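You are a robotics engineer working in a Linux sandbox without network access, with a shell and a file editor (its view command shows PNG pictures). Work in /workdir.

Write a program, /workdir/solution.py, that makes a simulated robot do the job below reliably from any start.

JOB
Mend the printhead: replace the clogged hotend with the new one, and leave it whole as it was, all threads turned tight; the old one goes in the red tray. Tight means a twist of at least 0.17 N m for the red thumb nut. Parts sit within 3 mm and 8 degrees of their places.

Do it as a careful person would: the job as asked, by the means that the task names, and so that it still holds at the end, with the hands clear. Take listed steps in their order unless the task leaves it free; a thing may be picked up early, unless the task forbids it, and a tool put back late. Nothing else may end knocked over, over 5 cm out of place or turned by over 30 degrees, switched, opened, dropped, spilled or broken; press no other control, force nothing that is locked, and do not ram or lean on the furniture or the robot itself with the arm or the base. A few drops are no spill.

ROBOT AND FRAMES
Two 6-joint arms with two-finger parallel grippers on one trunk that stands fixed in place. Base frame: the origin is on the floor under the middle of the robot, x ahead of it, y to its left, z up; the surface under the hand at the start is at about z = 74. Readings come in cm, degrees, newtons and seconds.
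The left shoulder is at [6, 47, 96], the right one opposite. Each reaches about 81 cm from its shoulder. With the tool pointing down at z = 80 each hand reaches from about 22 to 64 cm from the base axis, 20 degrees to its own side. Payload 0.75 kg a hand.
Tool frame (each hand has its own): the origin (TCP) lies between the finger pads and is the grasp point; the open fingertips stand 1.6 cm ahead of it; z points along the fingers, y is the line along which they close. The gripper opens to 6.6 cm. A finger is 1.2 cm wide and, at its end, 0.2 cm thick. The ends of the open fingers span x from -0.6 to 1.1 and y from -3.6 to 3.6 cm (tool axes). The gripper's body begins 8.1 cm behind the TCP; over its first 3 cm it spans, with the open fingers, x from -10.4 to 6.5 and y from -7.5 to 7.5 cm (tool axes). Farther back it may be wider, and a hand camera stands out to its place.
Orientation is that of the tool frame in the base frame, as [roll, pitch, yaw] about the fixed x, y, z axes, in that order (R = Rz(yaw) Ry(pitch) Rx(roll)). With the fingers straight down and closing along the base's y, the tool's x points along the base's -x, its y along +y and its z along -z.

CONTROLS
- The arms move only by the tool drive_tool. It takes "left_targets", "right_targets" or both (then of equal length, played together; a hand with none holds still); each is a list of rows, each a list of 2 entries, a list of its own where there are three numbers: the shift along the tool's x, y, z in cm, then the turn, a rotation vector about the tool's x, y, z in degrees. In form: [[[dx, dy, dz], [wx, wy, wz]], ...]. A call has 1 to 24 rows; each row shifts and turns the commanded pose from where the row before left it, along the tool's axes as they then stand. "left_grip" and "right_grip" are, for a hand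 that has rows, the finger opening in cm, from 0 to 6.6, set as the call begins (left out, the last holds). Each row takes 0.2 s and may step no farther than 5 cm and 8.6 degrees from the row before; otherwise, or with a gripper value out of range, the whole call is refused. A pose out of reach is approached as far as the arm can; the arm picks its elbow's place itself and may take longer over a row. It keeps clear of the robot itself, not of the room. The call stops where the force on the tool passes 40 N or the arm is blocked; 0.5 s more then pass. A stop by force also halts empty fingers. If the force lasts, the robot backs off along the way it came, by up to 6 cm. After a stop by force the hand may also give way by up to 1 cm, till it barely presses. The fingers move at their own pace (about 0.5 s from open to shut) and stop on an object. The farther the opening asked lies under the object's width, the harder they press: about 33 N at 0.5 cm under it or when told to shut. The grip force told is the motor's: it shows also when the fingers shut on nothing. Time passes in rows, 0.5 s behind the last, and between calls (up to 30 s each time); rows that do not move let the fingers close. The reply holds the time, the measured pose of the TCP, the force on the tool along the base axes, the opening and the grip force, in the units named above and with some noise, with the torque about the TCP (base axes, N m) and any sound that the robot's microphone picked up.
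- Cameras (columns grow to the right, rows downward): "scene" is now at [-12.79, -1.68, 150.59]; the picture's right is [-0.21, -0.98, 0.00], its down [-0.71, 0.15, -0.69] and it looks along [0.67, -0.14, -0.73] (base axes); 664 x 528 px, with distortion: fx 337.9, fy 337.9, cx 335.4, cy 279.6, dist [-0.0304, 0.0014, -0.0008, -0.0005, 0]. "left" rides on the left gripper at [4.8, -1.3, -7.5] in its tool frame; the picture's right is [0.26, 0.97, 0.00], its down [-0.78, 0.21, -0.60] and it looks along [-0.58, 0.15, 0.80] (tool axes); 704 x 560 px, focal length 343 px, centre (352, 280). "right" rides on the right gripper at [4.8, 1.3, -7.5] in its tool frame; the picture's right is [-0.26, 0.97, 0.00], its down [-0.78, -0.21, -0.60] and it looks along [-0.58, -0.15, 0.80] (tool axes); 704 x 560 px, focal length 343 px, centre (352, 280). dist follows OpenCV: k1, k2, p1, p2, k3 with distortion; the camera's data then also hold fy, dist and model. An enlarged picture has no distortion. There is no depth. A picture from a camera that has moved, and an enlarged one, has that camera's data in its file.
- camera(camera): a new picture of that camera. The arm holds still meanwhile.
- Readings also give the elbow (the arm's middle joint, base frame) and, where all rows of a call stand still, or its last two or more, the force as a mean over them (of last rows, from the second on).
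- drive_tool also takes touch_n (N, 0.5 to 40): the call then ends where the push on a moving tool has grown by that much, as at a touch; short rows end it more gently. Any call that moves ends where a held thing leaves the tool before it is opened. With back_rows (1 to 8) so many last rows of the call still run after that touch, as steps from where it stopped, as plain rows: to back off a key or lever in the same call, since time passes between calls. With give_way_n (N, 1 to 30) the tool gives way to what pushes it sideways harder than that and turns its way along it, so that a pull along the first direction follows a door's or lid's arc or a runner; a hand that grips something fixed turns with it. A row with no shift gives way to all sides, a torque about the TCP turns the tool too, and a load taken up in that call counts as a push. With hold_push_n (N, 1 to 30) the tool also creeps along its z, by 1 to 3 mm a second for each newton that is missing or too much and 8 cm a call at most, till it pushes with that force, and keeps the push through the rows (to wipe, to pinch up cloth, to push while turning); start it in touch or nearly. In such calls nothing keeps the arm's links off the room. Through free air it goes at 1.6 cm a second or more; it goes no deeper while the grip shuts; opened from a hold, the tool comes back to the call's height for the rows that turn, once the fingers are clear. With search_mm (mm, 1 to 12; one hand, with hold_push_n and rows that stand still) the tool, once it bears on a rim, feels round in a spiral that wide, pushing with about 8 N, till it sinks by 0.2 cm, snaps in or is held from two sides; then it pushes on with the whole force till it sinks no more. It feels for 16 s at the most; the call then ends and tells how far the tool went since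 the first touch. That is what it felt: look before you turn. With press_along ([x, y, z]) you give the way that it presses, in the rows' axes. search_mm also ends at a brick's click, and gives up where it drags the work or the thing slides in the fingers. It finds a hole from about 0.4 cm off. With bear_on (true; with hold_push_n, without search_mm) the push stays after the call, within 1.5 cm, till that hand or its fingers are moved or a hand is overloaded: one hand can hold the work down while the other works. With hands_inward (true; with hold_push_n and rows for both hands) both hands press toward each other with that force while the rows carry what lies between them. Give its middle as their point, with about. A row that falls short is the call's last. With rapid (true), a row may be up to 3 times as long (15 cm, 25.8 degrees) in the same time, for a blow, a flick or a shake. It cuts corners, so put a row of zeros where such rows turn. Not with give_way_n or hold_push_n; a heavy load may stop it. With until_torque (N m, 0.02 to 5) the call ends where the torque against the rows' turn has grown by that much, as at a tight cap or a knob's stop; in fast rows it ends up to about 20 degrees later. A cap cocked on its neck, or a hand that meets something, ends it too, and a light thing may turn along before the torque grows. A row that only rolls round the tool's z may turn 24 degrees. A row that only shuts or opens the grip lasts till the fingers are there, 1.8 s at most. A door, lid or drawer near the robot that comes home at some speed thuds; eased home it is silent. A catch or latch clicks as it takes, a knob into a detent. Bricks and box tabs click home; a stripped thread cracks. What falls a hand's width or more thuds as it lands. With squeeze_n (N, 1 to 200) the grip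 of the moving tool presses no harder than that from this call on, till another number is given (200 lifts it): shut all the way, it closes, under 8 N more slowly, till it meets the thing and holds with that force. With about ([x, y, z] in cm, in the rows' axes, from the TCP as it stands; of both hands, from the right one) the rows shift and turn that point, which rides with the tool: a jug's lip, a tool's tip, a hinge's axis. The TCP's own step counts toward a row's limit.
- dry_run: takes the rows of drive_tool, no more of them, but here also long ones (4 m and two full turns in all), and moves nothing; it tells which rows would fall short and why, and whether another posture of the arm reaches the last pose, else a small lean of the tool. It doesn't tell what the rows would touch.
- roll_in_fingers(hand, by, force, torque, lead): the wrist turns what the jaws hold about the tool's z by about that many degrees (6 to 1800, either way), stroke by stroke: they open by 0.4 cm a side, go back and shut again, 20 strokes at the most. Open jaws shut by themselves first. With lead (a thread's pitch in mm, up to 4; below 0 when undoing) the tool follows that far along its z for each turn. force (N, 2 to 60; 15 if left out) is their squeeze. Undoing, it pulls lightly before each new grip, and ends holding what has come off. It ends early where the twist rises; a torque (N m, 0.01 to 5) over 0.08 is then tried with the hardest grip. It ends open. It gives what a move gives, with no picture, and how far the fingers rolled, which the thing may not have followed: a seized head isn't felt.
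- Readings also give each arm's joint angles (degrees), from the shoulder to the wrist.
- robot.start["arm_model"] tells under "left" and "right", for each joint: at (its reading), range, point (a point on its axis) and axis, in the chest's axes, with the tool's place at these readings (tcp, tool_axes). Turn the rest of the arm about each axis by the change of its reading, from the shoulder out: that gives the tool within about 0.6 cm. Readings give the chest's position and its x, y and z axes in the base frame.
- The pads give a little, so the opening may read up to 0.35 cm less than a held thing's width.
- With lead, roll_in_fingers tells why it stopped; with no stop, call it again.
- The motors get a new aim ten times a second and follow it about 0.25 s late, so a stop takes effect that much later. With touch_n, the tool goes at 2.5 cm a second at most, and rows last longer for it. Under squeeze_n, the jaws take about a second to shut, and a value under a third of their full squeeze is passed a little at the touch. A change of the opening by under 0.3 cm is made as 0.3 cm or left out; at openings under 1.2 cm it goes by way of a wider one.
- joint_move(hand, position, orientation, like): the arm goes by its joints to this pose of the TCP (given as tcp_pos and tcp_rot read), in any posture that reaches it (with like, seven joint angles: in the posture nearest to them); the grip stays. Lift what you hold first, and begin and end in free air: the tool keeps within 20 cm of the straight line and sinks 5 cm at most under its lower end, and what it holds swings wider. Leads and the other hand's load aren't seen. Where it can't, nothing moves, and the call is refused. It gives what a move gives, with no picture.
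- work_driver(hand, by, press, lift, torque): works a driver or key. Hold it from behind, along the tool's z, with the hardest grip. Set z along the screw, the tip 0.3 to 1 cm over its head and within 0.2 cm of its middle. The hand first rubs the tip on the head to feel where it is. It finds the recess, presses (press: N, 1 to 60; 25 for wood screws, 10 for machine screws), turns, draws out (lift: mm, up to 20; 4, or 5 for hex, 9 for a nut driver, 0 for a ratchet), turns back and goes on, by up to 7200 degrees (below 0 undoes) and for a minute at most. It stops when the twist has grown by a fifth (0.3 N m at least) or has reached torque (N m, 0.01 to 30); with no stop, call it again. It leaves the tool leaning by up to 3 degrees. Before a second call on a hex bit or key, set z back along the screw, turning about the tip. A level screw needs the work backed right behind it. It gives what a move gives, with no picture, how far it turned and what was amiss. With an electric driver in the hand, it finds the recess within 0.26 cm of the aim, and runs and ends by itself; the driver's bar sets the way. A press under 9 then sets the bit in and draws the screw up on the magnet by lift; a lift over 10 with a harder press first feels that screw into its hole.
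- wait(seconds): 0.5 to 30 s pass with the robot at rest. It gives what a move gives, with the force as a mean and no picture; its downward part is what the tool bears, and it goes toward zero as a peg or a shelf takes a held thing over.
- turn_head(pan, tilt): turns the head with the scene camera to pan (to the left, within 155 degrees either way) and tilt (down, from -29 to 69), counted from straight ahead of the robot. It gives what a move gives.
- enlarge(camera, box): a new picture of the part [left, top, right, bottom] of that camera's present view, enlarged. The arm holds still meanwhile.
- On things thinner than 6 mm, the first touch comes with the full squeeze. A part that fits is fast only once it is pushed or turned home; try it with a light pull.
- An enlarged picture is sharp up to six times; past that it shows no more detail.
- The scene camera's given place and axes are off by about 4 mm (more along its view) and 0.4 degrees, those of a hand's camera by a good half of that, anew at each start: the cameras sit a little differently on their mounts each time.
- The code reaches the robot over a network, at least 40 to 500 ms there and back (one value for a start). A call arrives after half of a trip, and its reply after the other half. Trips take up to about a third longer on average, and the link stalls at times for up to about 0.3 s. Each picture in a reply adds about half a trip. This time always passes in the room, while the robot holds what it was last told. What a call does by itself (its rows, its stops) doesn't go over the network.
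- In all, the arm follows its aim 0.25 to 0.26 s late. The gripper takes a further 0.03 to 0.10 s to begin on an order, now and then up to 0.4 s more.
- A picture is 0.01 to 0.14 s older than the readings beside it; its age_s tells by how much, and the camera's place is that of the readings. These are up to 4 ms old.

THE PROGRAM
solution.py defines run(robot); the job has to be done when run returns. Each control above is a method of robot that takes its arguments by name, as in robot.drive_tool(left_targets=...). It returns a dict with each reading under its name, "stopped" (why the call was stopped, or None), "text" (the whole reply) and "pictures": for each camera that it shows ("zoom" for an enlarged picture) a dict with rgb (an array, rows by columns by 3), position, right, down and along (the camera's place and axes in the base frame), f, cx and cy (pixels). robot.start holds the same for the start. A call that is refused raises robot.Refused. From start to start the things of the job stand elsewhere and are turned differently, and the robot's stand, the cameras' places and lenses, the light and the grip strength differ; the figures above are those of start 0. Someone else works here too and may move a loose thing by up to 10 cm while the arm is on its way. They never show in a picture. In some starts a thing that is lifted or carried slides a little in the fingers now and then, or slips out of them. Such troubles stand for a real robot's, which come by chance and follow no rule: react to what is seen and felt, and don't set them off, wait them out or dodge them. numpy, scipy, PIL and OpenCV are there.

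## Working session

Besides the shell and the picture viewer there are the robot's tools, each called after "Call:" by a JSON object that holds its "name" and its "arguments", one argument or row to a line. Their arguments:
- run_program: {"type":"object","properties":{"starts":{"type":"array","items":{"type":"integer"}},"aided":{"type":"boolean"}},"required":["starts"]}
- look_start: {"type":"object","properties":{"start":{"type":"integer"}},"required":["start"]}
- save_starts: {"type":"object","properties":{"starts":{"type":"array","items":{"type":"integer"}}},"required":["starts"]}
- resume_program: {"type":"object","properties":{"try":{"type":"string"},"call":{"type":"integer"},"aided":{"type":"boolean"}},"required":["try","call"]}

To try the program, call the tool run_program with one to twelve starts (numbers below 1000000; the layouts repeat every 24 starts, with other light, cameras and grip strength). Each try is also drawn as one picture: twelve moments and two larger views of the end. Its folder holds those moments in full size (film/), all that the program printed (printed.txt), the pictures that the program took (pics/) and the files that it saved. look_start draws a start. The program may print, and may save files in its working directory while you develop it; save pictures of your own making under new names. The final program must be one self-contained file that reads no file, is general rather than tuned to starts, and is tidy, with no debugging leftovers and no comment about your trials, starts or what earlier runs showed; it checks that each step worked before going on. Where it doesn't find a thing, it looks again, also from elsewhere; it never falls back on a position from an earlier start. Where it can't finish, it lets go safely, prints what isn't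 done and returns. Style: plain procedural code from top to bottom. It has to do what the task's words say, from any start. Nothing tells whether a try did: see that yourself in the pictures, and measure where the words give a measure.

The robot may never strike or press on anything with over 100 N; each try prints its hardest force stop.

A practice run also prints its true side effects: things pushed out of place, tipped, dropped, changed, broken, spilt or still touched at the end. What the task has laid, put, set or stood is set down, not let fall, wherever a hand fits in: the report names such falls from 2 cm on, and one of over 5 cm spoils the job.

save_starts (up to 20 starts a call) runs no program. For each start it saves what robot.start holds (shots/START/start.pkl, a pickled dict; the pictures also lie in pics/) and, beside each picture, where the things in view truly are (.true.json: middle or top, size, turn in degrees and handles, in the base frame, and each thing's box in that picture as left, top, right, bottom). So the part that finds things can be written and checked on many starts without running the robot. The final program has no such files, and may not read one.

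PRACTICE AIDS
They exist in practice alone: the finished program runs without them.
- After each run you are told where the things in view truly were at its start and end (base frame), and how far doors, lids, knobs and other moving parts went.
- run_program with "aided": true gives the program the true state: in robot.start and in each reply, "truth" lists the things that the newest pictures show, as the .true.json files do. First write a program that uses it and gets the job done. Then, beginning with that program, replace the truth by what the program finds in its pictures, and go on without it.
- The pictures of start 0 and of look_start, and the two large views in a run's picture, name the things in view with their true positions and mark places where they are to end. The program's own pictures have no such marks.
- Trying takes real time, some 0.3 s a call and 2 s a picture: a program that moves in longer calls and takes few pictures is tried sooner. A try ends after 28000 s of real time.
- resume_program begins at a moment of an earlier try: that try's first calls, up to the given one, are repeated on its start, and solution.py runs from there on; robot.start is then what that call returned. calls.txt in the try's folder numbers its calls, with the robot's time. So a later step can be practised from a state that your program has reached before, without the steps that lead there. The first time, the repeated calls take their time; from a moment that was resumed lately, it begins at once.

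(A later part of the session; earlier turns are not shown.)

```bash
cd /workdir && ls -la src exp tools && wc -l src/*.py
```

```text
exp:
total 60
drwxr-xr-x  2 agent agent 4096 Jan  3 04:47 .
drwxr-xr-x 12 agent agent 4096 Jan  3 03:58 ..
-rw-r--r--  1 agent agent 1052 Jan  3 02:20 common.py
-rw-r--r--  1 agent agent  752 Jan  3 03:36 e10.py
-rw-r--r--  1 agent agent 1083 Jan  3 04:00 e11.py
-rw-r--r--  1 agent agent  276 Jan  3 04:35 e12.py
-rw-r--r--  1 agent agent  537 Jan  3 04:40 e13.py
-rw-r--r--  1 agent agent  920 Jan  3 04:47 e14.py
-rw-r--r--  1 agent agent 2436 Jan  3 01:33 e3.py
-rw-r--r--  1 agent agent 1993 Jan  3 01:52 e4.py
-rw-r--r--  1 agent agent 1760 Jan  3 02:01 e5.py
-rw-r--r--  1 agent agent 1666 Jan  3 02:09 e6.py
-rw-r--r--  1 agent agent 1675 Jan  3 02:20 e7.py
-rw-r--r--  1 agent agent 2099 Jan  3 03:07 e8.py
-rw-r--r--  1 agent agent 2088 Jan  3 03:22 e9.py

src:
total 84
drwxr-xr-x  2 agent agent  4096 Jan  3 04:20 .
drwxr-xr-x 12 agent agent  4096 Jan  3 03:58 ..
-rw-r--r--  1 agent agent  1674 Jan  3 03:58 a_geom.py
-rw-r--r--  1 agent agent  6051 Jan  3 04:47 b_models.py
-rw-r--r--  1 agent agent  9074 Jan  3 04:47 c_vision.py
-rw-r--r--  1 agent agent  1671 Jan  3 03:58 d_arm.py
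-rw-r--r--  1 agent agent  8951 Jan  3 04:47 e_move.py
-rw-r--r--  1 agent agent 15578 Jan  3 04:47 f_look.py
-rw-r--r--  1 agent agent 10575 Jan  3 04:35 g_carry.py
-rw-r--r--  1 agent agent  1843 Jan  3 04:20 h_nuts.py
-rw-r--r--  1 agent agent  3013 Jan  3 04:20 z_debug.py

tools:
total 100
drwxr-xr-x  2 agent agent 4096 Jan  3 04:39 .
drwxr-xr-x 12 agent agent 4096 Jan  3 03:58 ..
-rw-r--r--  1 agent agent 1481 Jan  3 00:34 ba0.py
-rw-r--r--  1 agent agent 3216 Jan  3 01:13 ba1.py
-rwxr-xr-x  1 agent agent  467 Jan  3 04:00 build.sh
-rw-r--r--  1 agent agent  256 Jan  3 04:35 ed.py
-rw-r--r--  1 agent agent 1059 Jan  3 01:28 fing.py
-rw-r--r--  1 agent agent 1000 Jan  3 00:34 kin.py
-rw-r--r--  1 agent agent 3871 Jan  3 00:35 lib0.py
-rw-r--r--  1 agent agent  706 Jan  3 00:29 list.py
-rw-r--r--  1 agent agent  525 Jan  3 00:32 mont.py
-rw-r--r--  1 agent agent  604 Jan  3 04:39 ov.py
-rw-r--r--  1 agent agent 1011 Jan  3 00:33 reach.py
-rw-r--r--  1 agent agent 1037 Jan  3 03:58 s1.py
-rw-r--r--  1 agent agent  286 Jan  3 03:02 show.py
-rw-r--r--  1 agent agent  690 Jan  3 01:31 t1.py
-rw-r--r--  1 agent agent 1991 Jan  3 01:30 t2.py
-rw-r--r--  1 agent agent  750 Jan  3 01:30 t3.py
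-rw-r--r--  1 agent agent 1050 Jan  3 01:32 t4.py
-rw-r--r--  1 agent agent  882 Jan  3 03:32 t5.py
-rw-r--r--  1 agent agent 1475 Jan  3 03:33 t6.py
-rw-r--r--  1 agent agent 1338 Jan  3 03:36 t7.py
-rw-r--r--  1 agent agent  672 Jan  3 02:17 top.py
-rw-r--r--  1 agent agent  609 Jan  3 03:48 top2.py
-rw-r--r--  1 agent agent 3230 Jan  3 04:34 vis.py
   78 src/a_geom.py
  107 src/b_models.py
  164 src/c_vision.py
   29 src/d_arm.py
  218 src/e_move.py
  326 src/f_look.py
  251 src/g_carry.py
   54 src/h_nuts.py
   50 src/z_debug.py
 1277 total
```

```bash
cd /workdir && cat src/a_geom.py src/b_models.py
```

```text
"""Swap the clogged hotend of a printhead for the new one.

Lengths are in cm, angles in degrees; poses are 4 x 4 matrices.  The arms' readings are too rough for
this job, so every part is measured in the hand camera by fitting a small solid model to its edges.
"""
import cv2
import numpy as np
from scipy.spatial import ConvexHull
from scipy.spatial.transform import Rotation

TABLE_Z = 74.0


class Mishap(Exception):
    """Something went wrong that is worth another try."""


class GiveUp(Exception):
    """A step cannot be done."""


# ---------------------------------------------------------------- poses

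def shift(x=0.0, y=0.0, z=0.0):
    T = np.eye(4)
    T[:3, 3] = x, y, z
    return T


def turn(x=0.0, y=0.0, z=0.0):
    T = np.eye(4)
    T[:3, :3] = cv2.Rodrigues(np.radians([float(x), float(y), float(z)]))[0]
    return T


def inv(T):
    return np.linalg.inv(T)


def apply(T, points):
    return np.asarray(points, float) @ T[:3, :3].T + T[:3, 3]


def norm(v):
    return float(np.linalg.norm(v))


def heading(v):
    return np.degrees(np.arctan2(v[..., 1], v[..., 0]))


def wrap(angle):
    return (angle + 180) % 360 - 180


def tilt(T):
    """How far a pose's z leans from the z of the frame that it is given in."""
    return np.degrees(np.arccos(np.clip(T[..., 2, 2], -1, 1)))


def moved_to(T, position):
    T = T.copy()
    T[:3, 3] = position
    return T


def nudge(T, step):
    return T @ shift(*step[:3]) @ turn(*step[3:])


def gap_between(A, B):
    """The step that nudges pose A onto pose B."""
    D = inv(A) @ B
    return np.r_[D[:3, 3], Rotation.from_matrix(D[:3, :3]).as_rotvec(degrees=True)]


STRAIGHT_DOWN = turn(y=180)


# ---------------------------------------------------------------- solid models

def solid(points, paint):
    """A convex solid: its planes, and its edges with the two planes that meet in each."""
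    points = np.asarray(points, float)
    hull = ConvexHull(points)
    eq = hull.equations
    edges = [np.r_[points[np.delete(corners, k)].ravel(), eq[i], eq[j]]
             for i, (corners, others) in enumerate(zip(hull.simplices, hull.neighbors))
             for k, j in enumerate(others) if j > i and eq[i, :3] @ eq[j, :3] < 0.9999]
    middle = (points.min(0) + points.max(0)) / 2
    return {"paint": paint, "planes": np.unique(eq.round(5), axis=0), "edges": np.array(edges), "points": points,
            "middle": middle, "radius": np.linalg.norm(points - middle, axis=1).max()}


def corners_of(xs, ys, zs):
    return np.array([(x, y, z) for x in xs for y in ys for z in zs], float)


def box(xs, ys, zs, paint):
    return solid(corners_of(xs, ys, zs), paint)


def post(x, y, zs, radius, paint, sides=24):
    """A cylinder along z."""
    r = radius * 2 / (1 + np.cos(np.pi / sides))
    return solid([(x + r * np.cos(t), y + r * np.sin(t), z)
                  for t in np.arange(sides) * 2 * np.pi / sides for z in zs], paint)


def roller(ys, radius, paint, sides=24):
    """A cylinder round the y axis."""
    return solid(post(0, 0, ys, radius, paint, sides)["points"][:, [0, 2, 1]], paint)


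def points_of(model):
    return np.concatenate([part["points"] for part in model])


def finger_model(gap):
    """Both fingers in the tool's frame; only their ends are exact."""
    end = np.r_[corners_of((0.87, -0.14), (0.04, 0.14), [1.72]), corners_of((1.48, -1.44), (0.39, 2.3), [-2])]
    root = [(x, y, z) for x, z in ((1.6, -1.9), (-1.55, -1.9), (2.9, -3.9), (3.2, -6.5), (-3, -6.5)) for y in (0.3, 3.2)]
    return [solid([(x, side * (gap / 2 + y), z) for x, y, z in points], paint)
            for side in (-1, 1) for points, paint in ((end, "finger"), (root, "unsure"))]


def gripper_points(gap):
    """Points all over the open fingers and the front of the gripper's body."""
    ends = [np.linspace(tip, top, 9) for tip, top in zip(corners_of((-0.2, 0.35, 0.9), (0, 0.15), [1.72]),
                                                         corners_of((-1.5, 0, 1.5), (0.4, 2.3), [-2]))]
    finger = np.concatenate(ends + [corners_of((-2, 0, 2), (0.4, 3), (-3, -4.5, -6))]) + [0, gap / 2, 0]
    return np.r_[finger, finger * [1, -1, 1], corners_of(np.linspace(-10.4, 6.5, 11), np.linspace(-7.5, 7.5, 10), [-8.1])]


def holds(middle, spins, rolls=(0,)):
    """Tool poses in a part's frame that pinch it at the given height, leaning by all sorts of angles."""
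    leans = (0, 8, 16, 24, 32, 45, 60, 75, 90, 105, 120, 135, 150, 165)
    return np.array([shift(z=middle) @ turn(y=roll) @ turn(z=spin) @ STRAIGHT_DOWN @ turn(y=lean) @ shift(z=-1.15)
                     for roll in rolls for spin in spins for lean in sorted({s * a for a in leans for s in (-1, 1)})])


# The printhead's frame lies on the table under its middle, with x along its two studs and the nozzle toward -y.
STUDS = [(-3.1, 1.35), (3.1, 1.35)]
HEAD = {
    "model": [box((-6.5, 6.5), (-5.8, 5.8), (0, 1.24), "base"),
              box((-4.38, 4.38), (-4.43, 5.54), (1.24, 1.75), "purple"),
              box((-0.78, 0.78), (-3.31, -2.42), (1.75, 2.56), "red"),
              box((-1.7, 1.7), (2.15, 5.5), (1.75, 4.3), "unsure"),
              box((-2.6, 2.6), (1.15, 1.55), (1.75, 4.0), "unsure")]
    + [post(x, y, (1.88, 1.9), 0.257, "dot", 16) for x in (-3.695, 3.695) for y in (-3.747, 4.85)]
    + [post(x, y, (1.75, 4.65), 0.77, "purple") for x, y in STUDS]
    + [post(x, y, (4.65, 6.11), 0.29, "plain", 16) for x, y in STUDS],
    "paint": "purple", "size": 6.0, "within": 0.035, "rests": [turn()]}
TRAY = {
    "model": [box((-7, 7), (-5.5, 5.5), (0, 0.4), "red")]
    + [box((6.4 * s, 7 * s), (-5.5, 5.5), (0.4, 2.5), "red") for s in (-1, 1)]
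    + [box((-6.4, 6.4), (4.9 * s, 5.5 * s), (0.4, 2.5), "red") for s in (-1, 1)],
    "paint": "red", "size": 8.0, "within": 0.1, "rests": [turn()]}
NUT = {
    "model": [post(0, 0, (0.166, 1.15), 1.135, "red"), post(0, 0, (-1.15, 0.166), 0.7, "yellow"),
              post(0, 0, (1.14, 1.153), 0.328, "hole", 16)],
    "paint": "red", "size": 1.6, "within": 0.085, "rests": [turn(), turn(x=90), turn(x=180)],
    "width": 2.25, "holds": holds(0.67, range(0, 360, 30))}
COVER = {
    "model": [box((-3.1, 3.1), (1.69, 3.31), (0.27, 0.97), "yellow"),
              box((-1.73, 1.73), (-1.59, 1.7), (0.225, 1.13), "yellow"),
              box((-1.485, 1.485), (-1.485, 1.485), (1.13, 1.93), "plain"), post(0, 0, (2.02, 2.04), 0.43, "dot")]
    + [post(3.1 * s, 2.5, (0.27, 0.97), 1.0, "yellow") for s in (-1, 1)]
    + [box((1.13 * s, 1.74 * s), (-0.87, 1.565), (-2.55, 0.225), "yellow") for s in (-1, 1)]
    + [post(x, y, (2.08, 2.1), 0.2, "dot", 12) for x in (-1.2, 1.2) for y in (-1.2, 1.2)],
    "paint": "yellow", "size": 4.5, "within": 0.035, "rests": [turn(), turn(x=90), turn(x=180), turn(x=-90)],
    "width": 3.47, "holds": holds(0, (-90, 90))}
HOTEND = {
    "model": [roller((-0.97, 1.645), 1.09, "blue"), roller((1.645, 2.05), 0.8, "blue"), roller((2.05, 2.65), 0.6, "blue"),
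              roller((2.65, 3.05), 0.8, "blue"), box((-0.98, 0.98), (-2.44, -1.32), (-0.8, 0.8), "plain"),
              roller((-3.04, -2.44), 0.42, "unsure", 8), roller((-1.32, -0.97), 0.5, "unsure", 8)],
    "paint": "blue", "size": 3.2, "within": 0.04, "rests": [turn(), turn(y=17), turn(y=-17), turn(y=90)],
    "width": 2.1, "holds": holds(0, (-90, 90), (0, -9, 9, -18, 18, -45, 45, -70, 70, -90, 90))}
NUTS = ["first nut", "second nut"]
KINDS = {"printhead": HEAD, "tray": TRAY, "cover": COVER, "old hotend": HOTEND, "new hotend": HOTEND,
         NUTS[0]: NUT, NUTS[1]: NUT}
HOMES = {"cover": shift(0, -1.15, 4.4), "old hotend": shift(0, -1.0, 3.4), "new hotend": shift(0, -1.0, 3.4),
         NUTS[0]: shift(*STUDS[0], 6.55), NUTS[1]: shift(*STUDS[1], 6.55)}
THREAD_LENGTH, THREAD_PITCH = 0.6, 0.1
```

```bash
cd /workdir && cat src/c_vision.py src/d_arm.py src/e_move.py
```

```text
# ---------------------------------------------------------------- pictures

HUES = {"red": (2, 16), "yellow": (45, 17), "blue": (218, 22), "purple": (272, 24)}
PAINTS = list(HUES) + ["plain", "dot", "hole", "finger", "base", "unsure"]
NOTHING = len(PAINTS)


def camera_pose(pic):
    T = np.eye(4)
    T[:3, :3] = Rotation.from_matrix(np.array([pic["right"], pic["down"], pic["along"]]).T).as_matrix()
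    T[:3, 3] = pic["position"]
    return T


def project(pic, points):
    """Pixels of points that are given in the camera's frame."""
    return points[..., :2] / np.maximum(points[..., 2:], 0.1) * pic["f"] + [pic["cx"], pic["cy"]]


def rays(pic, pixels):
    flat = (np.asarray(pixels, float) - [pic["cx"], pic["cy"]]) / pic["f"]
    return np.concatenate([flat, np.ones_like(flat[..., :1])], axis=-1)


def prepare(pic):
    """Add to a picture its smoothed colours and, for each paint, how much every pixel looks like it."""
    if "dist" in pic:
        K = np.array([[pic["f"], 0, pic["cx"]], [0, pic["f"], pic["cy"]], [0, 0, 1]])
        pic = dict(pic, rgb=cv2.undistort(pic["rgb"], K, np.array(pic["dist"], float)))
    rgb = cv2.GaussianBlur(pic["rgb"].astype(np.float32) / 255, (0, 0), 0.8)
    hue = cv2.cvtColor(rgb, cv2.COLOR_RGB2HSV)[..., 0]
    top = rgb.max(2)
    saturation = (top - rgb.min(2)) / (top + 0.06)
    maps = []
    for name, (middle, width) in HUES.items():
        least = 0.12 if name == "purple" else 0.22
        maps.append(np.clip((saturation - least) / 0.14, 0, 1) * np.clip(3 - 2 * np.abs(wrap(hue - middle)) / width, 0, 1))
    return dict(pic, smooth=np.sqrt(rgb), paint=np.dstack(maps).astype(np.float32), pose=camera_pose(pic))


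def sample(image, pixels):
    pixels = pixels.astype(np.float32)
    return cv2.remap(image, pixels[..., 0], pixels[..., 1], cv2.INTER_LINEAR, borderMode=cv2.BORDER_REPLICATE)


def in_picture(pic, pixels, margin=0):
    rows, columns = pic["rgb"].shape[:2]
    return (pixels >= margin).all(-1) & (pixels[..., 0] < columns - margin) & (pixels[..., 1] < rows - margin)


def cast(scene, directions):
    """Depth, paint and owner of what rays from the camera meet first; scene lists (model, pose in the camera)."""
    depth = np.full(len(directions), np.inf)
    paint = np.full(len(directions), NOTHING)
    owner = np.full(len(directions), -1)
    for number, (model, T) in enumerate(scene):
        eye, ways = inv(T)[:3, 3], directions @ T[:3, :3]
        units = ways / np.linalg.norm(ways, axis=1, keepdims=True)
        for part in model:
            to_middle = part["middle"] - eye
            near = np.flatnonzero(to_middle @ to_middle - (units @ to_middle) ** 2 < part["radius"] ** 2)
            if not len(near):
                continue
            slope = ways[near] @ part["planes"][:, :3].T + 1e-12
            t = -(part["planes"][:, :3] @ eye + part["planes"][:, 3]) / slope
            enter, leave = np.where(slope < 0, t, 0).max(1), np.where(slope > 0, t, np.inf).min(1)
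            hit = (enter < leave) & (enter < depth[near])
            depth[near[hit]], paint[near[hit]], owner[near[hit]] = enter[hit], PAINTS.index(part["paint"]), number
    return depth, paint, owner


def outline(pic, model, T, others=(), spacing=5.0, creases=False):
    """Visible edge points of a model: the points, their outward normals in the picture and the paints on both sides."""
    eye = np.r_[inv(T)[:3, 3], 1]
    points, ways, middles = [], [], []
    for part in model:
        e = part["edges"]
        front = np.c_[e[:, 6:10] @ eye > 0, e[:, 10:14] @ eye > 0]
        e = e[front.any(1) if creases and len(e) == 12 else front[:, 0] != front[:, 1]]
        ends = [project(pic, apply(T, e[:, k:k + 3])) for k in (0, 3)]
        run = np.r_[0, np.cumsum(np.minimum(np.linalg.norm(ends[1] - ends[0], axis=1), 1500) + 1e-6)]
        at = np.arange(spacing / 2, run[-1], spacing)
        k = np.searchsorted(run, at) - 1
        way = e[k, 3:6] - e[k, :3]
        points.append(e[k, :3] + way * ((at - run[k]) / (run[k + 1] - run[k]))[:, None])
        ways.append(way / np.linalg.norm(way, axis=1, keepdims=True))
        middles.append(np.tile(part["points"].mean(0), (len(k), 1)))
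    points, ways, middles = map(np.concatenate, (points, ways, middles))
    seen = apply(T, points)
    pixels = project(pic, seen)
    keep = in_picture(pic, pixels, 4) & (seen[:, 2] > 1)
    points, ways, middles, seen, pixels = points[keep], ways[keep], middles[keep], seen[keep], pixels[keep]
    normals = (project(pic, apply(T, points + 0.01 * ways)) - pixels)[:, ::-1] * [1, -1]
    normals /= np.linalg.norm(normals, axis=1, keepdims=True) + 1e-12
    normals *= np.sign(((pixels - project(pic, apply(T, middles))) * normals).sum(1, keepdims=True))
    scene = [(model, T)] + list(others)
    depth, paint, owner = (v.reshape(4, -1) for v in cast(
        scene, rays(pic, np.concatenate([pixels + normals * step for step in (-0.2, 0.2, -2, 2)]))))
    keep = (depth[1] > seen[:, 2] - 0.03 - 3 * seen[:, 2] / pic["f"]) & (owner[0] == 0) & (paint[0] == paint[2])
    keep &= (paint[1] == paint[3]) & ~np.isin(paint[0], [PAINTS.index("unsure"), PAINTS.index("base")])
    keep &= (paint[1] != PAINTS.index("unsure")) | ((owner[1] > 0) & (depth[1] > seen[:, 2]))
    keep &= (paint[1] != PAINTS.index("finger")) | (owner[1] == 0)
    keep &= (paint[0] != paint[1]) | (creases & (paint[0] == PAINTS.index("plain")))
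    return points[keep], normals[keep], paint[0, keep], paint[1, keep]


def find_edges(pic, pixels, normals, inner, outer, reach):
    """For each edge point, how far along its normal the picture has that edge, and how clear it is."""
    steps = np.arange(-reach - 3, reach + 4)
    line = pixels[:, None] + normals[:, None] * steps[:, None]
    colour, paint = sample(pic["smooth"], line), sample(pic["paint"], line)
    paint = np.concatenate([paint, np.zeros(paint.shape[:2] + (NOTHING + 1 - len(HUES),))], axis=2)
    index = np.arange(len(pixels))
    which = paint[index, :, inner] - paint[index, :, outer]
    change = np.linalg.norm(colour[:, 2:] - colour[:, :-2], axis=2)
    step = (which[:, :-6] + which[:, 1:-5] - which[:, 5:-1] - which[:, 6:]) / 2
    brighter = (colour[:, 5:-1] - colour[:, 1:-5]).mean(2)
    dark = np.isin(inner, [PAINTS.index("hole"), PAINTS.index("finger")])[:, None]
    coloured = ((inner < len(HUES)) | (outer < len(HUES)))[:, None]
    light = (inner == PAINTS.index("dot"))[:, None]
    fits = np.where(dark, brighter / 0.08, np.where(coloured, step / 0.7, np.where(light, -brighter, abs(brighter)) / 0.08))
    middle = change[:, 2:-2]
    peak = (middle >= change[:, 1:-3]) & (middle >= change[:, 3:-1]) & in_picture(pic, line[:, 3:-3], 2)
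    clear = np.clip(fits, 0, 1) * middle / (middle + 0.04) * peak
    best = np.argmax(clear * (1 - 0.5 * (steps[3:-3] / (reach + 1)) ** 2), axis=1)
    before, at, after = (change[index, best + k] for k in (1, 2, 3))
    fraction = np.clip((before - after) / (2 * np.minimum(before - 2 * at + after, -1e-6)), -0.5, 0.5)
    return best - reach + fraction, clear[index, best]


def fit(pic, model, T, spread, others=(), reach=0.5, creases=False, within=0.035):
    """Move a model (pose T in the camera's frame) onto its edges in a picture.

    spread tells how far each of its six coordinates may change, reach how far to search and within how exact it is.
    Returns the pose, the share of the expected edge points that were found, and what they tell of each coordinate.
    """
    prior, scale = T, pic["f"] / max(T[2, 3], 4)
    least = max(4.0, 2 * (within - 0.02) * scale)
    window = float(np.clip(reach * scale, least, 70))
    for _ in range(14):
        points, normals, inner, outer = outline(pic, model, T, others, 4 + window / 8, creases)
        if len(points) < 12:
            return T, 0.0, np.zeros((6, 6))
        pixels = project(pic, apply(T, points))
        offset, clear = find_edges(pic, pixels, normals, inner, outer, int(window))
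        found = pixels + normals * offset[:, None]
        slopes = np.stack([((project(pic, apply(nudge(T, step), points)) - pixels) * normals).sum(1) * 1000
                           for step in np.eye(6) / 1000], axis=1)
        stiffness = np.diag(1 / np.square(spread))
        width = max(window / 3, 1.0)
        for _ in range(4):
            miss = ((found - project(pic, apply(T, points))) * normals).sum(1)
            weight = clear * (clear > 0.12) / (1 + (miss / width) ** 2) ** 2 / (2 * width) ** 2
            T = nudge(T, np.linalg.solve(slopes.T @ (slopes * weight[:, None]) + stiffness,
                                         slopes.T @ (weight * miss) - stiffness @ gap_between(prior, T)))
        miss = ((found - project(pic, apply(T, points))) * normals).sum(1)
        good = (clear > 0.12) & (abs(miss) < max(1.5, within * scale))
        moved = np.abs(project(pic, apply(T, points)) - pixels).max()
        if window <= least and moved < 0.4:
            break
        window = max(least, min(window, max(window * 0.55, moved)))
    return T, float(good.mean()), slopes[good].T @ slopes[good] / 4


# ---------------------------------------------------------------- the arms' geometry

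SIDE = {"left": 1, "right": -1}
SHOULDER = {hand: np.array([6.0, 47.0 * side, 96.0]) for hand, side in SIDE.items()}
ELBOW_OFFSET, UPPER_ARM, FOREARM, HAND = 5.955, 30.0, 30.0, 19.97
MOUNT = {"left": shift(4.83, -1.255, -7.5) @ turn(-31.17, -23.98, 72.45),
         "right": shift(4.83, 1.255, -7.5) @ turn(-25.70, -33.36, 100.81)}


def forward(hand, q):
    s = -SIDE[hand]
    return (shift(*SHOULDER[hand]) @ turn(z=s * q[0]) @ turn(y=q[1]) @ shift(ELBOW_OFFSET, 0, UPPER_ARM) @ turn(y=q[2])
            @ shift(z=FOREARM) @ turn(z=s * q[3]) @ turn(y=q[4]) @ turn(z=s * q[5]) @ shift(z=HAND))


def joints_for(hand, T):
    """The six joint angles for a tool pose, or a stack of them, with the arm stretched where it is out of reach."""
    s = -SIDE[hand]
    wrist = T[..., :3, 3] - HAND * T[..., :3, 2] - SHOULDER[hand]
    upper, skew = np.hypot(ELBOW_OFFSET, UPPER_ARM), np.degrees(np.arctan2(ELBOW_OFFSET, UPPER_ARM))
    bend = np.arccos(np.clip(((wrist ** 2).sum(-1) - upper ** 2 - FOREARM ** 2) / (2 * upper * FOREARM), -1, 1))
    shoulder = np.degrees(np.arctan2(np.hypot(wrist[..., 0], wrist[..., 1]), wrist[..., 2])
                          - np.arctan2(FOREARM * np.sin(bend), upper + FOREARM * np.cos(bend))) - skew
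    waist, elbow = heading(wrist), np.degrees(bend) + skew
    forearm = Rotation.from_euler("ZY", np.stack([waist, shoulder + elbow], -1), degrees=True)
    roll, pitch, spin = (forearm.inv() * Rotation.from_matrix(T[..., :3, :3])).as_euler("ZYZ", degrees=True).T
    return np.stack([s * waist, shoulder, elbow, s * roll, pitch, s * spin], -1)


# ---------------------------------------------------------------- moving

PLAY = np.array([0.06, 0.75, 0.2, 0.1, 0.15, 0.2])
LEAST_STEP = np.array([0.03, 0.08, 0.08, 0.08, 0.08, 0.2])
HEAD_DOUBT = np.square([1.5, 1.5, 6])
world = {}
things = {}


def begin(robot):
    """The guess holds both arms' joint offsets and then the printhead's x, y and yaw; the doubt is its covariance."""
    world.update(robot=robot, guess=np.zeros(15),
                 doubt=np.diag(np.r_[np.square([1.5, 1.5, 1.5, 3, 3, 3] * 2), HEAD_DOUBT]))
    for hand in SIDE:
        world[hand] = {"mount": MOUNT[hand], "lens": robot.start["pictures"][hand], "bias": np.zeros(6), "adrift": False,
                       "aim": joints_for(hand, tool_reading(robot.start, hand))}
    take_readings(robot.start)
    for name in KINDS:
        things[name] = {"on": "printhead", "pose": HOMES.get(name, np.eye(4)), "lost": False, "rough": False}
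    for name in ("tray", "new hotend"):
        things[name]["on"] = "table"
    for name in ("printhead", "tray", "new hotend"):
        things[name].update(pose=np.eye(4), lost=True)


def tool_reading(reply, hand):
    T = shift(*reply[hand + "_tcp_pos"])
    by_joints = forward(hand, np.delete(reply[hand + "_joint angles"], 2))
    told = Rotation.from_euler("xyz", reply[hand + "_tcp_rot"], degrees=True).as_matrix()
    T[:3, :3] = Rotation.from_matrix([told, by_joints[:3, :3]]).mean().as_matrix()
    return T


def take_readings(reply):
    for hand in SIDE:
        world[hand].update(read=joints_for(hand, tool_reading(reply, hand)), gap=reply[hand + "_finger_gap"])
    return reply


def offsets(hand, guess=None):
    guess = world["guess"] if guess is None else guess
    return guess[:6] if hand == "left" else guess[6:12]


def tool(hand):
    """Where the tool truly is."""
    return forward(hand, world[hand]["read"] + offsets(hand))


def head_pose(guess=None):
    x, y, yaw = (world["guess"] if guess is None else guess)[12:]
    return shift(x, y, TABLE_Z) @ turn(z=yaw)


def frame_of(holder):
    return np.eye(4) if holder == "table" else head_pose() if holder == "printhead" else tool(holder)


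def place_of(name):
    return frame_of(things[name]["on"]) @ things[name]["pose"]


def note(name, T, on):
    """Remember where a part is, and whether the table, the printhead or a hand carries it."""
    if name in NUTS and on not in SIDE and tilt(T) < 10:
        T = shift(*T[:3, 3]) @ turn(z=heading(T[:3, 0]))
    things[name].update(on=on, pose=inv(frame_of(on)) @ T, lost=False)


def held_by(hand):
    return next((name for name in things if things[name]["on"] == hand), None)


def lose(name):
    if name != "printhead":
        note(name, place_of(name), "table")
    things[name]["lost"] = True


def send(hand, aims, still=0, **options):
    """Drive the motors' aim through a list of joint angles; tells whether a touch or a torque ended the move."""
    arm = world[hand]
    poses = [forward(hand, q) for q in [arm["aim"]] + list(aims)]
    rows = [gap_between(A, B).reshape(2, 3).tolist() for A, B in zip(poses, poses[1:])] + [[[0, 0, 0], [0, 0, 0]]] * still
    if "grip" in options:
        options[hand + "_grip"] = float(options.pop("grip"))
    for first in range(0, len(rows), 24):
        reply = take_readings(world["robot"].drive_tool(**{hand + "_targets": rows[first:first + 24]}, **options))
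        debug_reply(hand, reply, len(rows), options)  # dbg
        if reply["stopped"]:
            arm.update(aim=arm["read"] - arm["bias"], adrift=True)
            break
        arm["aim"] = joints_for(hand, poses[min(first + 24, len(aims))])
    name = held_by(hand)
    if name and arm["gap"] < KINDS[name]["width"] - 0.8:
        lose(name)
        raise Mishap(f"the {name} slipped out of the fingers")
    if reply["stopped"] and "touch_n" not in options and "until_torque" not in options:
        raise Mishap(f"the {hand} arm was stopped: {reply['stopped']}")
    return bool(reply["stopped"])


def line(hand, target, speed):
    """Joint angles (as they read) along the straight way to a pose."""
    start = tool(hand)
    q0, q1 = world[hand]["read"] + offsets(hand), joints_for(hand, target)
    n = int(np.ceil(max(norm(target[:3, 3] - start[:3, 3]) / speed, np.abs(q1 - q0).max() / 7.0, 1e-3)))
    while True:
        poses = [start] + [moved_to(forward(hand, q0 + (q1 - q0) * t), start[:3, 3] * (1 - t) + target[:3, 3] * t)
                           for t in np.arange(1, n + 1) / n]
        if max(norm(gap_between(A, B)[3:]) for A, B in zip(poses, poses[1:])) < 7.5:
            return joints_for(hand, np.array(poses[1:])) - offsets(hand)
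        n += 1


def move(hand, target, speed=3.0, free=True, **options):
    """Go straight to a pose, leading each joint by its play.  A move through free air shows how the joints sag."""
    arm = world[hand]
    before, far = arm["read"].copy(), norm(gap_between(tool(hand), target)[:3]) > 1
    path = line(hand, target, speed)
    aims, aim, last, way = [], arm["aim"], before, np.zeros(6)
    for q in path:
        go = np.abs(q - last) > LEAST_STEP
        way = np.where(go, np.sign(q - last), way)
        lead = way * PLAY - arm["bias"]
        if not aims and len(path) > 1:
            aims.append(np.where(go, before + lead, aim))
        aim, last = np.where(way != 0, q + lead, aim), np.where(go, q, last)
        aims.append(aim)
    stopped = send(hand, aims, **options)
    miss = np.where(way != 0, arm["read"] - path[-1], 0)
    debug_move(hand, target, miss)  # dbg
    if free and not stopped and arm["adrift"]:
        arm.update(aim=arm["aim"] + miss, adrift=not far)
    elif free and not stopped:
        arm["bias"] = arm["bias"] + miss * (0.9 if far else 0.6)
    return stopped


def off_by(hand, target):
    """How far the tool is from a pose: a miss along the fingers and a turn count for less than one across them."""
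    step = gap_between(tool(hand), target)
    return max(norm(step[:2]), abs(step[2]) * 0.4, norm(step[3:]) * 0.07)


def settle(hand, target, within=0.07, tries=7, **options):
    """Move until the tool rests at a pose."""
    for n in range(tries):
        if off_by(hand, target) < within * (1 + n / tries):
            break
        move(hand, target, **options)


def grip(hand, opening, **options):
    send(hand, [], still=1, grip=opening, **options)


def spin_to(hand, angle, pace=23.5, **options):
    """Roll the tool round its own axis till the wrist reads that angle."""
    aim, by = world[hand]["aim"], angle - world[hand]["read"][5]
    n = int(abs(by) / pace) + 1
    return send(hand, [aim + np.eye(6)[5] * by * k / n for k in range(1, n + 1)], **options)


def with_spin(hand, T, angle):
    return forward(hand, np.r_[joints_for(hand, T)[:5], angle + offsets(hand)[5]])


def leaned_in(hand, T, pivot=None):
    """A pose, leaned toward the shoulder as far as is needed to reach it."""
    pivot = T[:3, 3] if pivot is None else pivot
    way = pivot - SHOULDER[hand]
    for angle in range(0, 46, 2):
        leaned = shift(*pivot) @ turn(*np.array([way[1], -way[0]]) * angle / norm(way[:2])) @ shift(*-pivot) @ T
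        if (joints_for(hand, leaned) - offsets(hand))[2] > 33:
            break
    return leaned


def standing(*but):
    """The things whose place is known and that no hand holds."""
    return [name for name in things if not things[name]["lost"] and things[name]["on"] not in SIDE and name not in but
            and not (things[name]["on"] == "printhead" and things["printhead"]["lost"])]


def body_of(name):
    return apply(place_of(name), points_of(KINDS[name]["model"]))


def travel(hand, target):
    """Go to a pose up, across and down, high enough to clear what stands on the way."""
    start = tool(hand)
    if norm((target - start)[:2, 3]) > 1 or norm(gap_between(start, target)[3:]) > 10:
        way = np.linspace(start[:2, 3], target[:2, 3], 30)
        tops = [body[:, 2].max() for body in map(body_of, standing())
                if np.linalg.norm(body[::3, None, :2] - way, axis=2).min() < 7.5]
        hanging = max(2.0, start[2, 3] - body_of(held_by(hand))[:, 2].min()) if held_by(hand) else 2.0
        clear = max(tops + [TABLE_Z + 3]) + hanging + 1.5
        if start[2, 3] < clear - 0.5:
            move(hand, leaned_in(hand, moved_to(start, [*start[:2, 3], clear])), speed=2)
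        if target[2, 3] < clear - 0.5:
            move(hand, leaned_in(hand, moved_to(target, [*target[:2, 3], clear])))
    move(hand, leaned_in(hand, target))


def park(hand):
    """Bring a hand out of the other's way and out of the head camera's view."""
    target = shift(28, 42 * SIDE[hand], 102) @ STRAIGHT_DOWN
    if norm((target - tool(hand))[:3, 3]) > 6:
        if tool(hand)[2, 3] < TABLE_Z + 14:
            move(hand, leaned_in(hand, moved_to(tool(hand), [*tool(hand)[:2, 3], TABLE_Z + 15])), speed=2)
        move(hand, target, speed=4.5)


def use(hand):
    park("left" if hand == "right" else "right")
```

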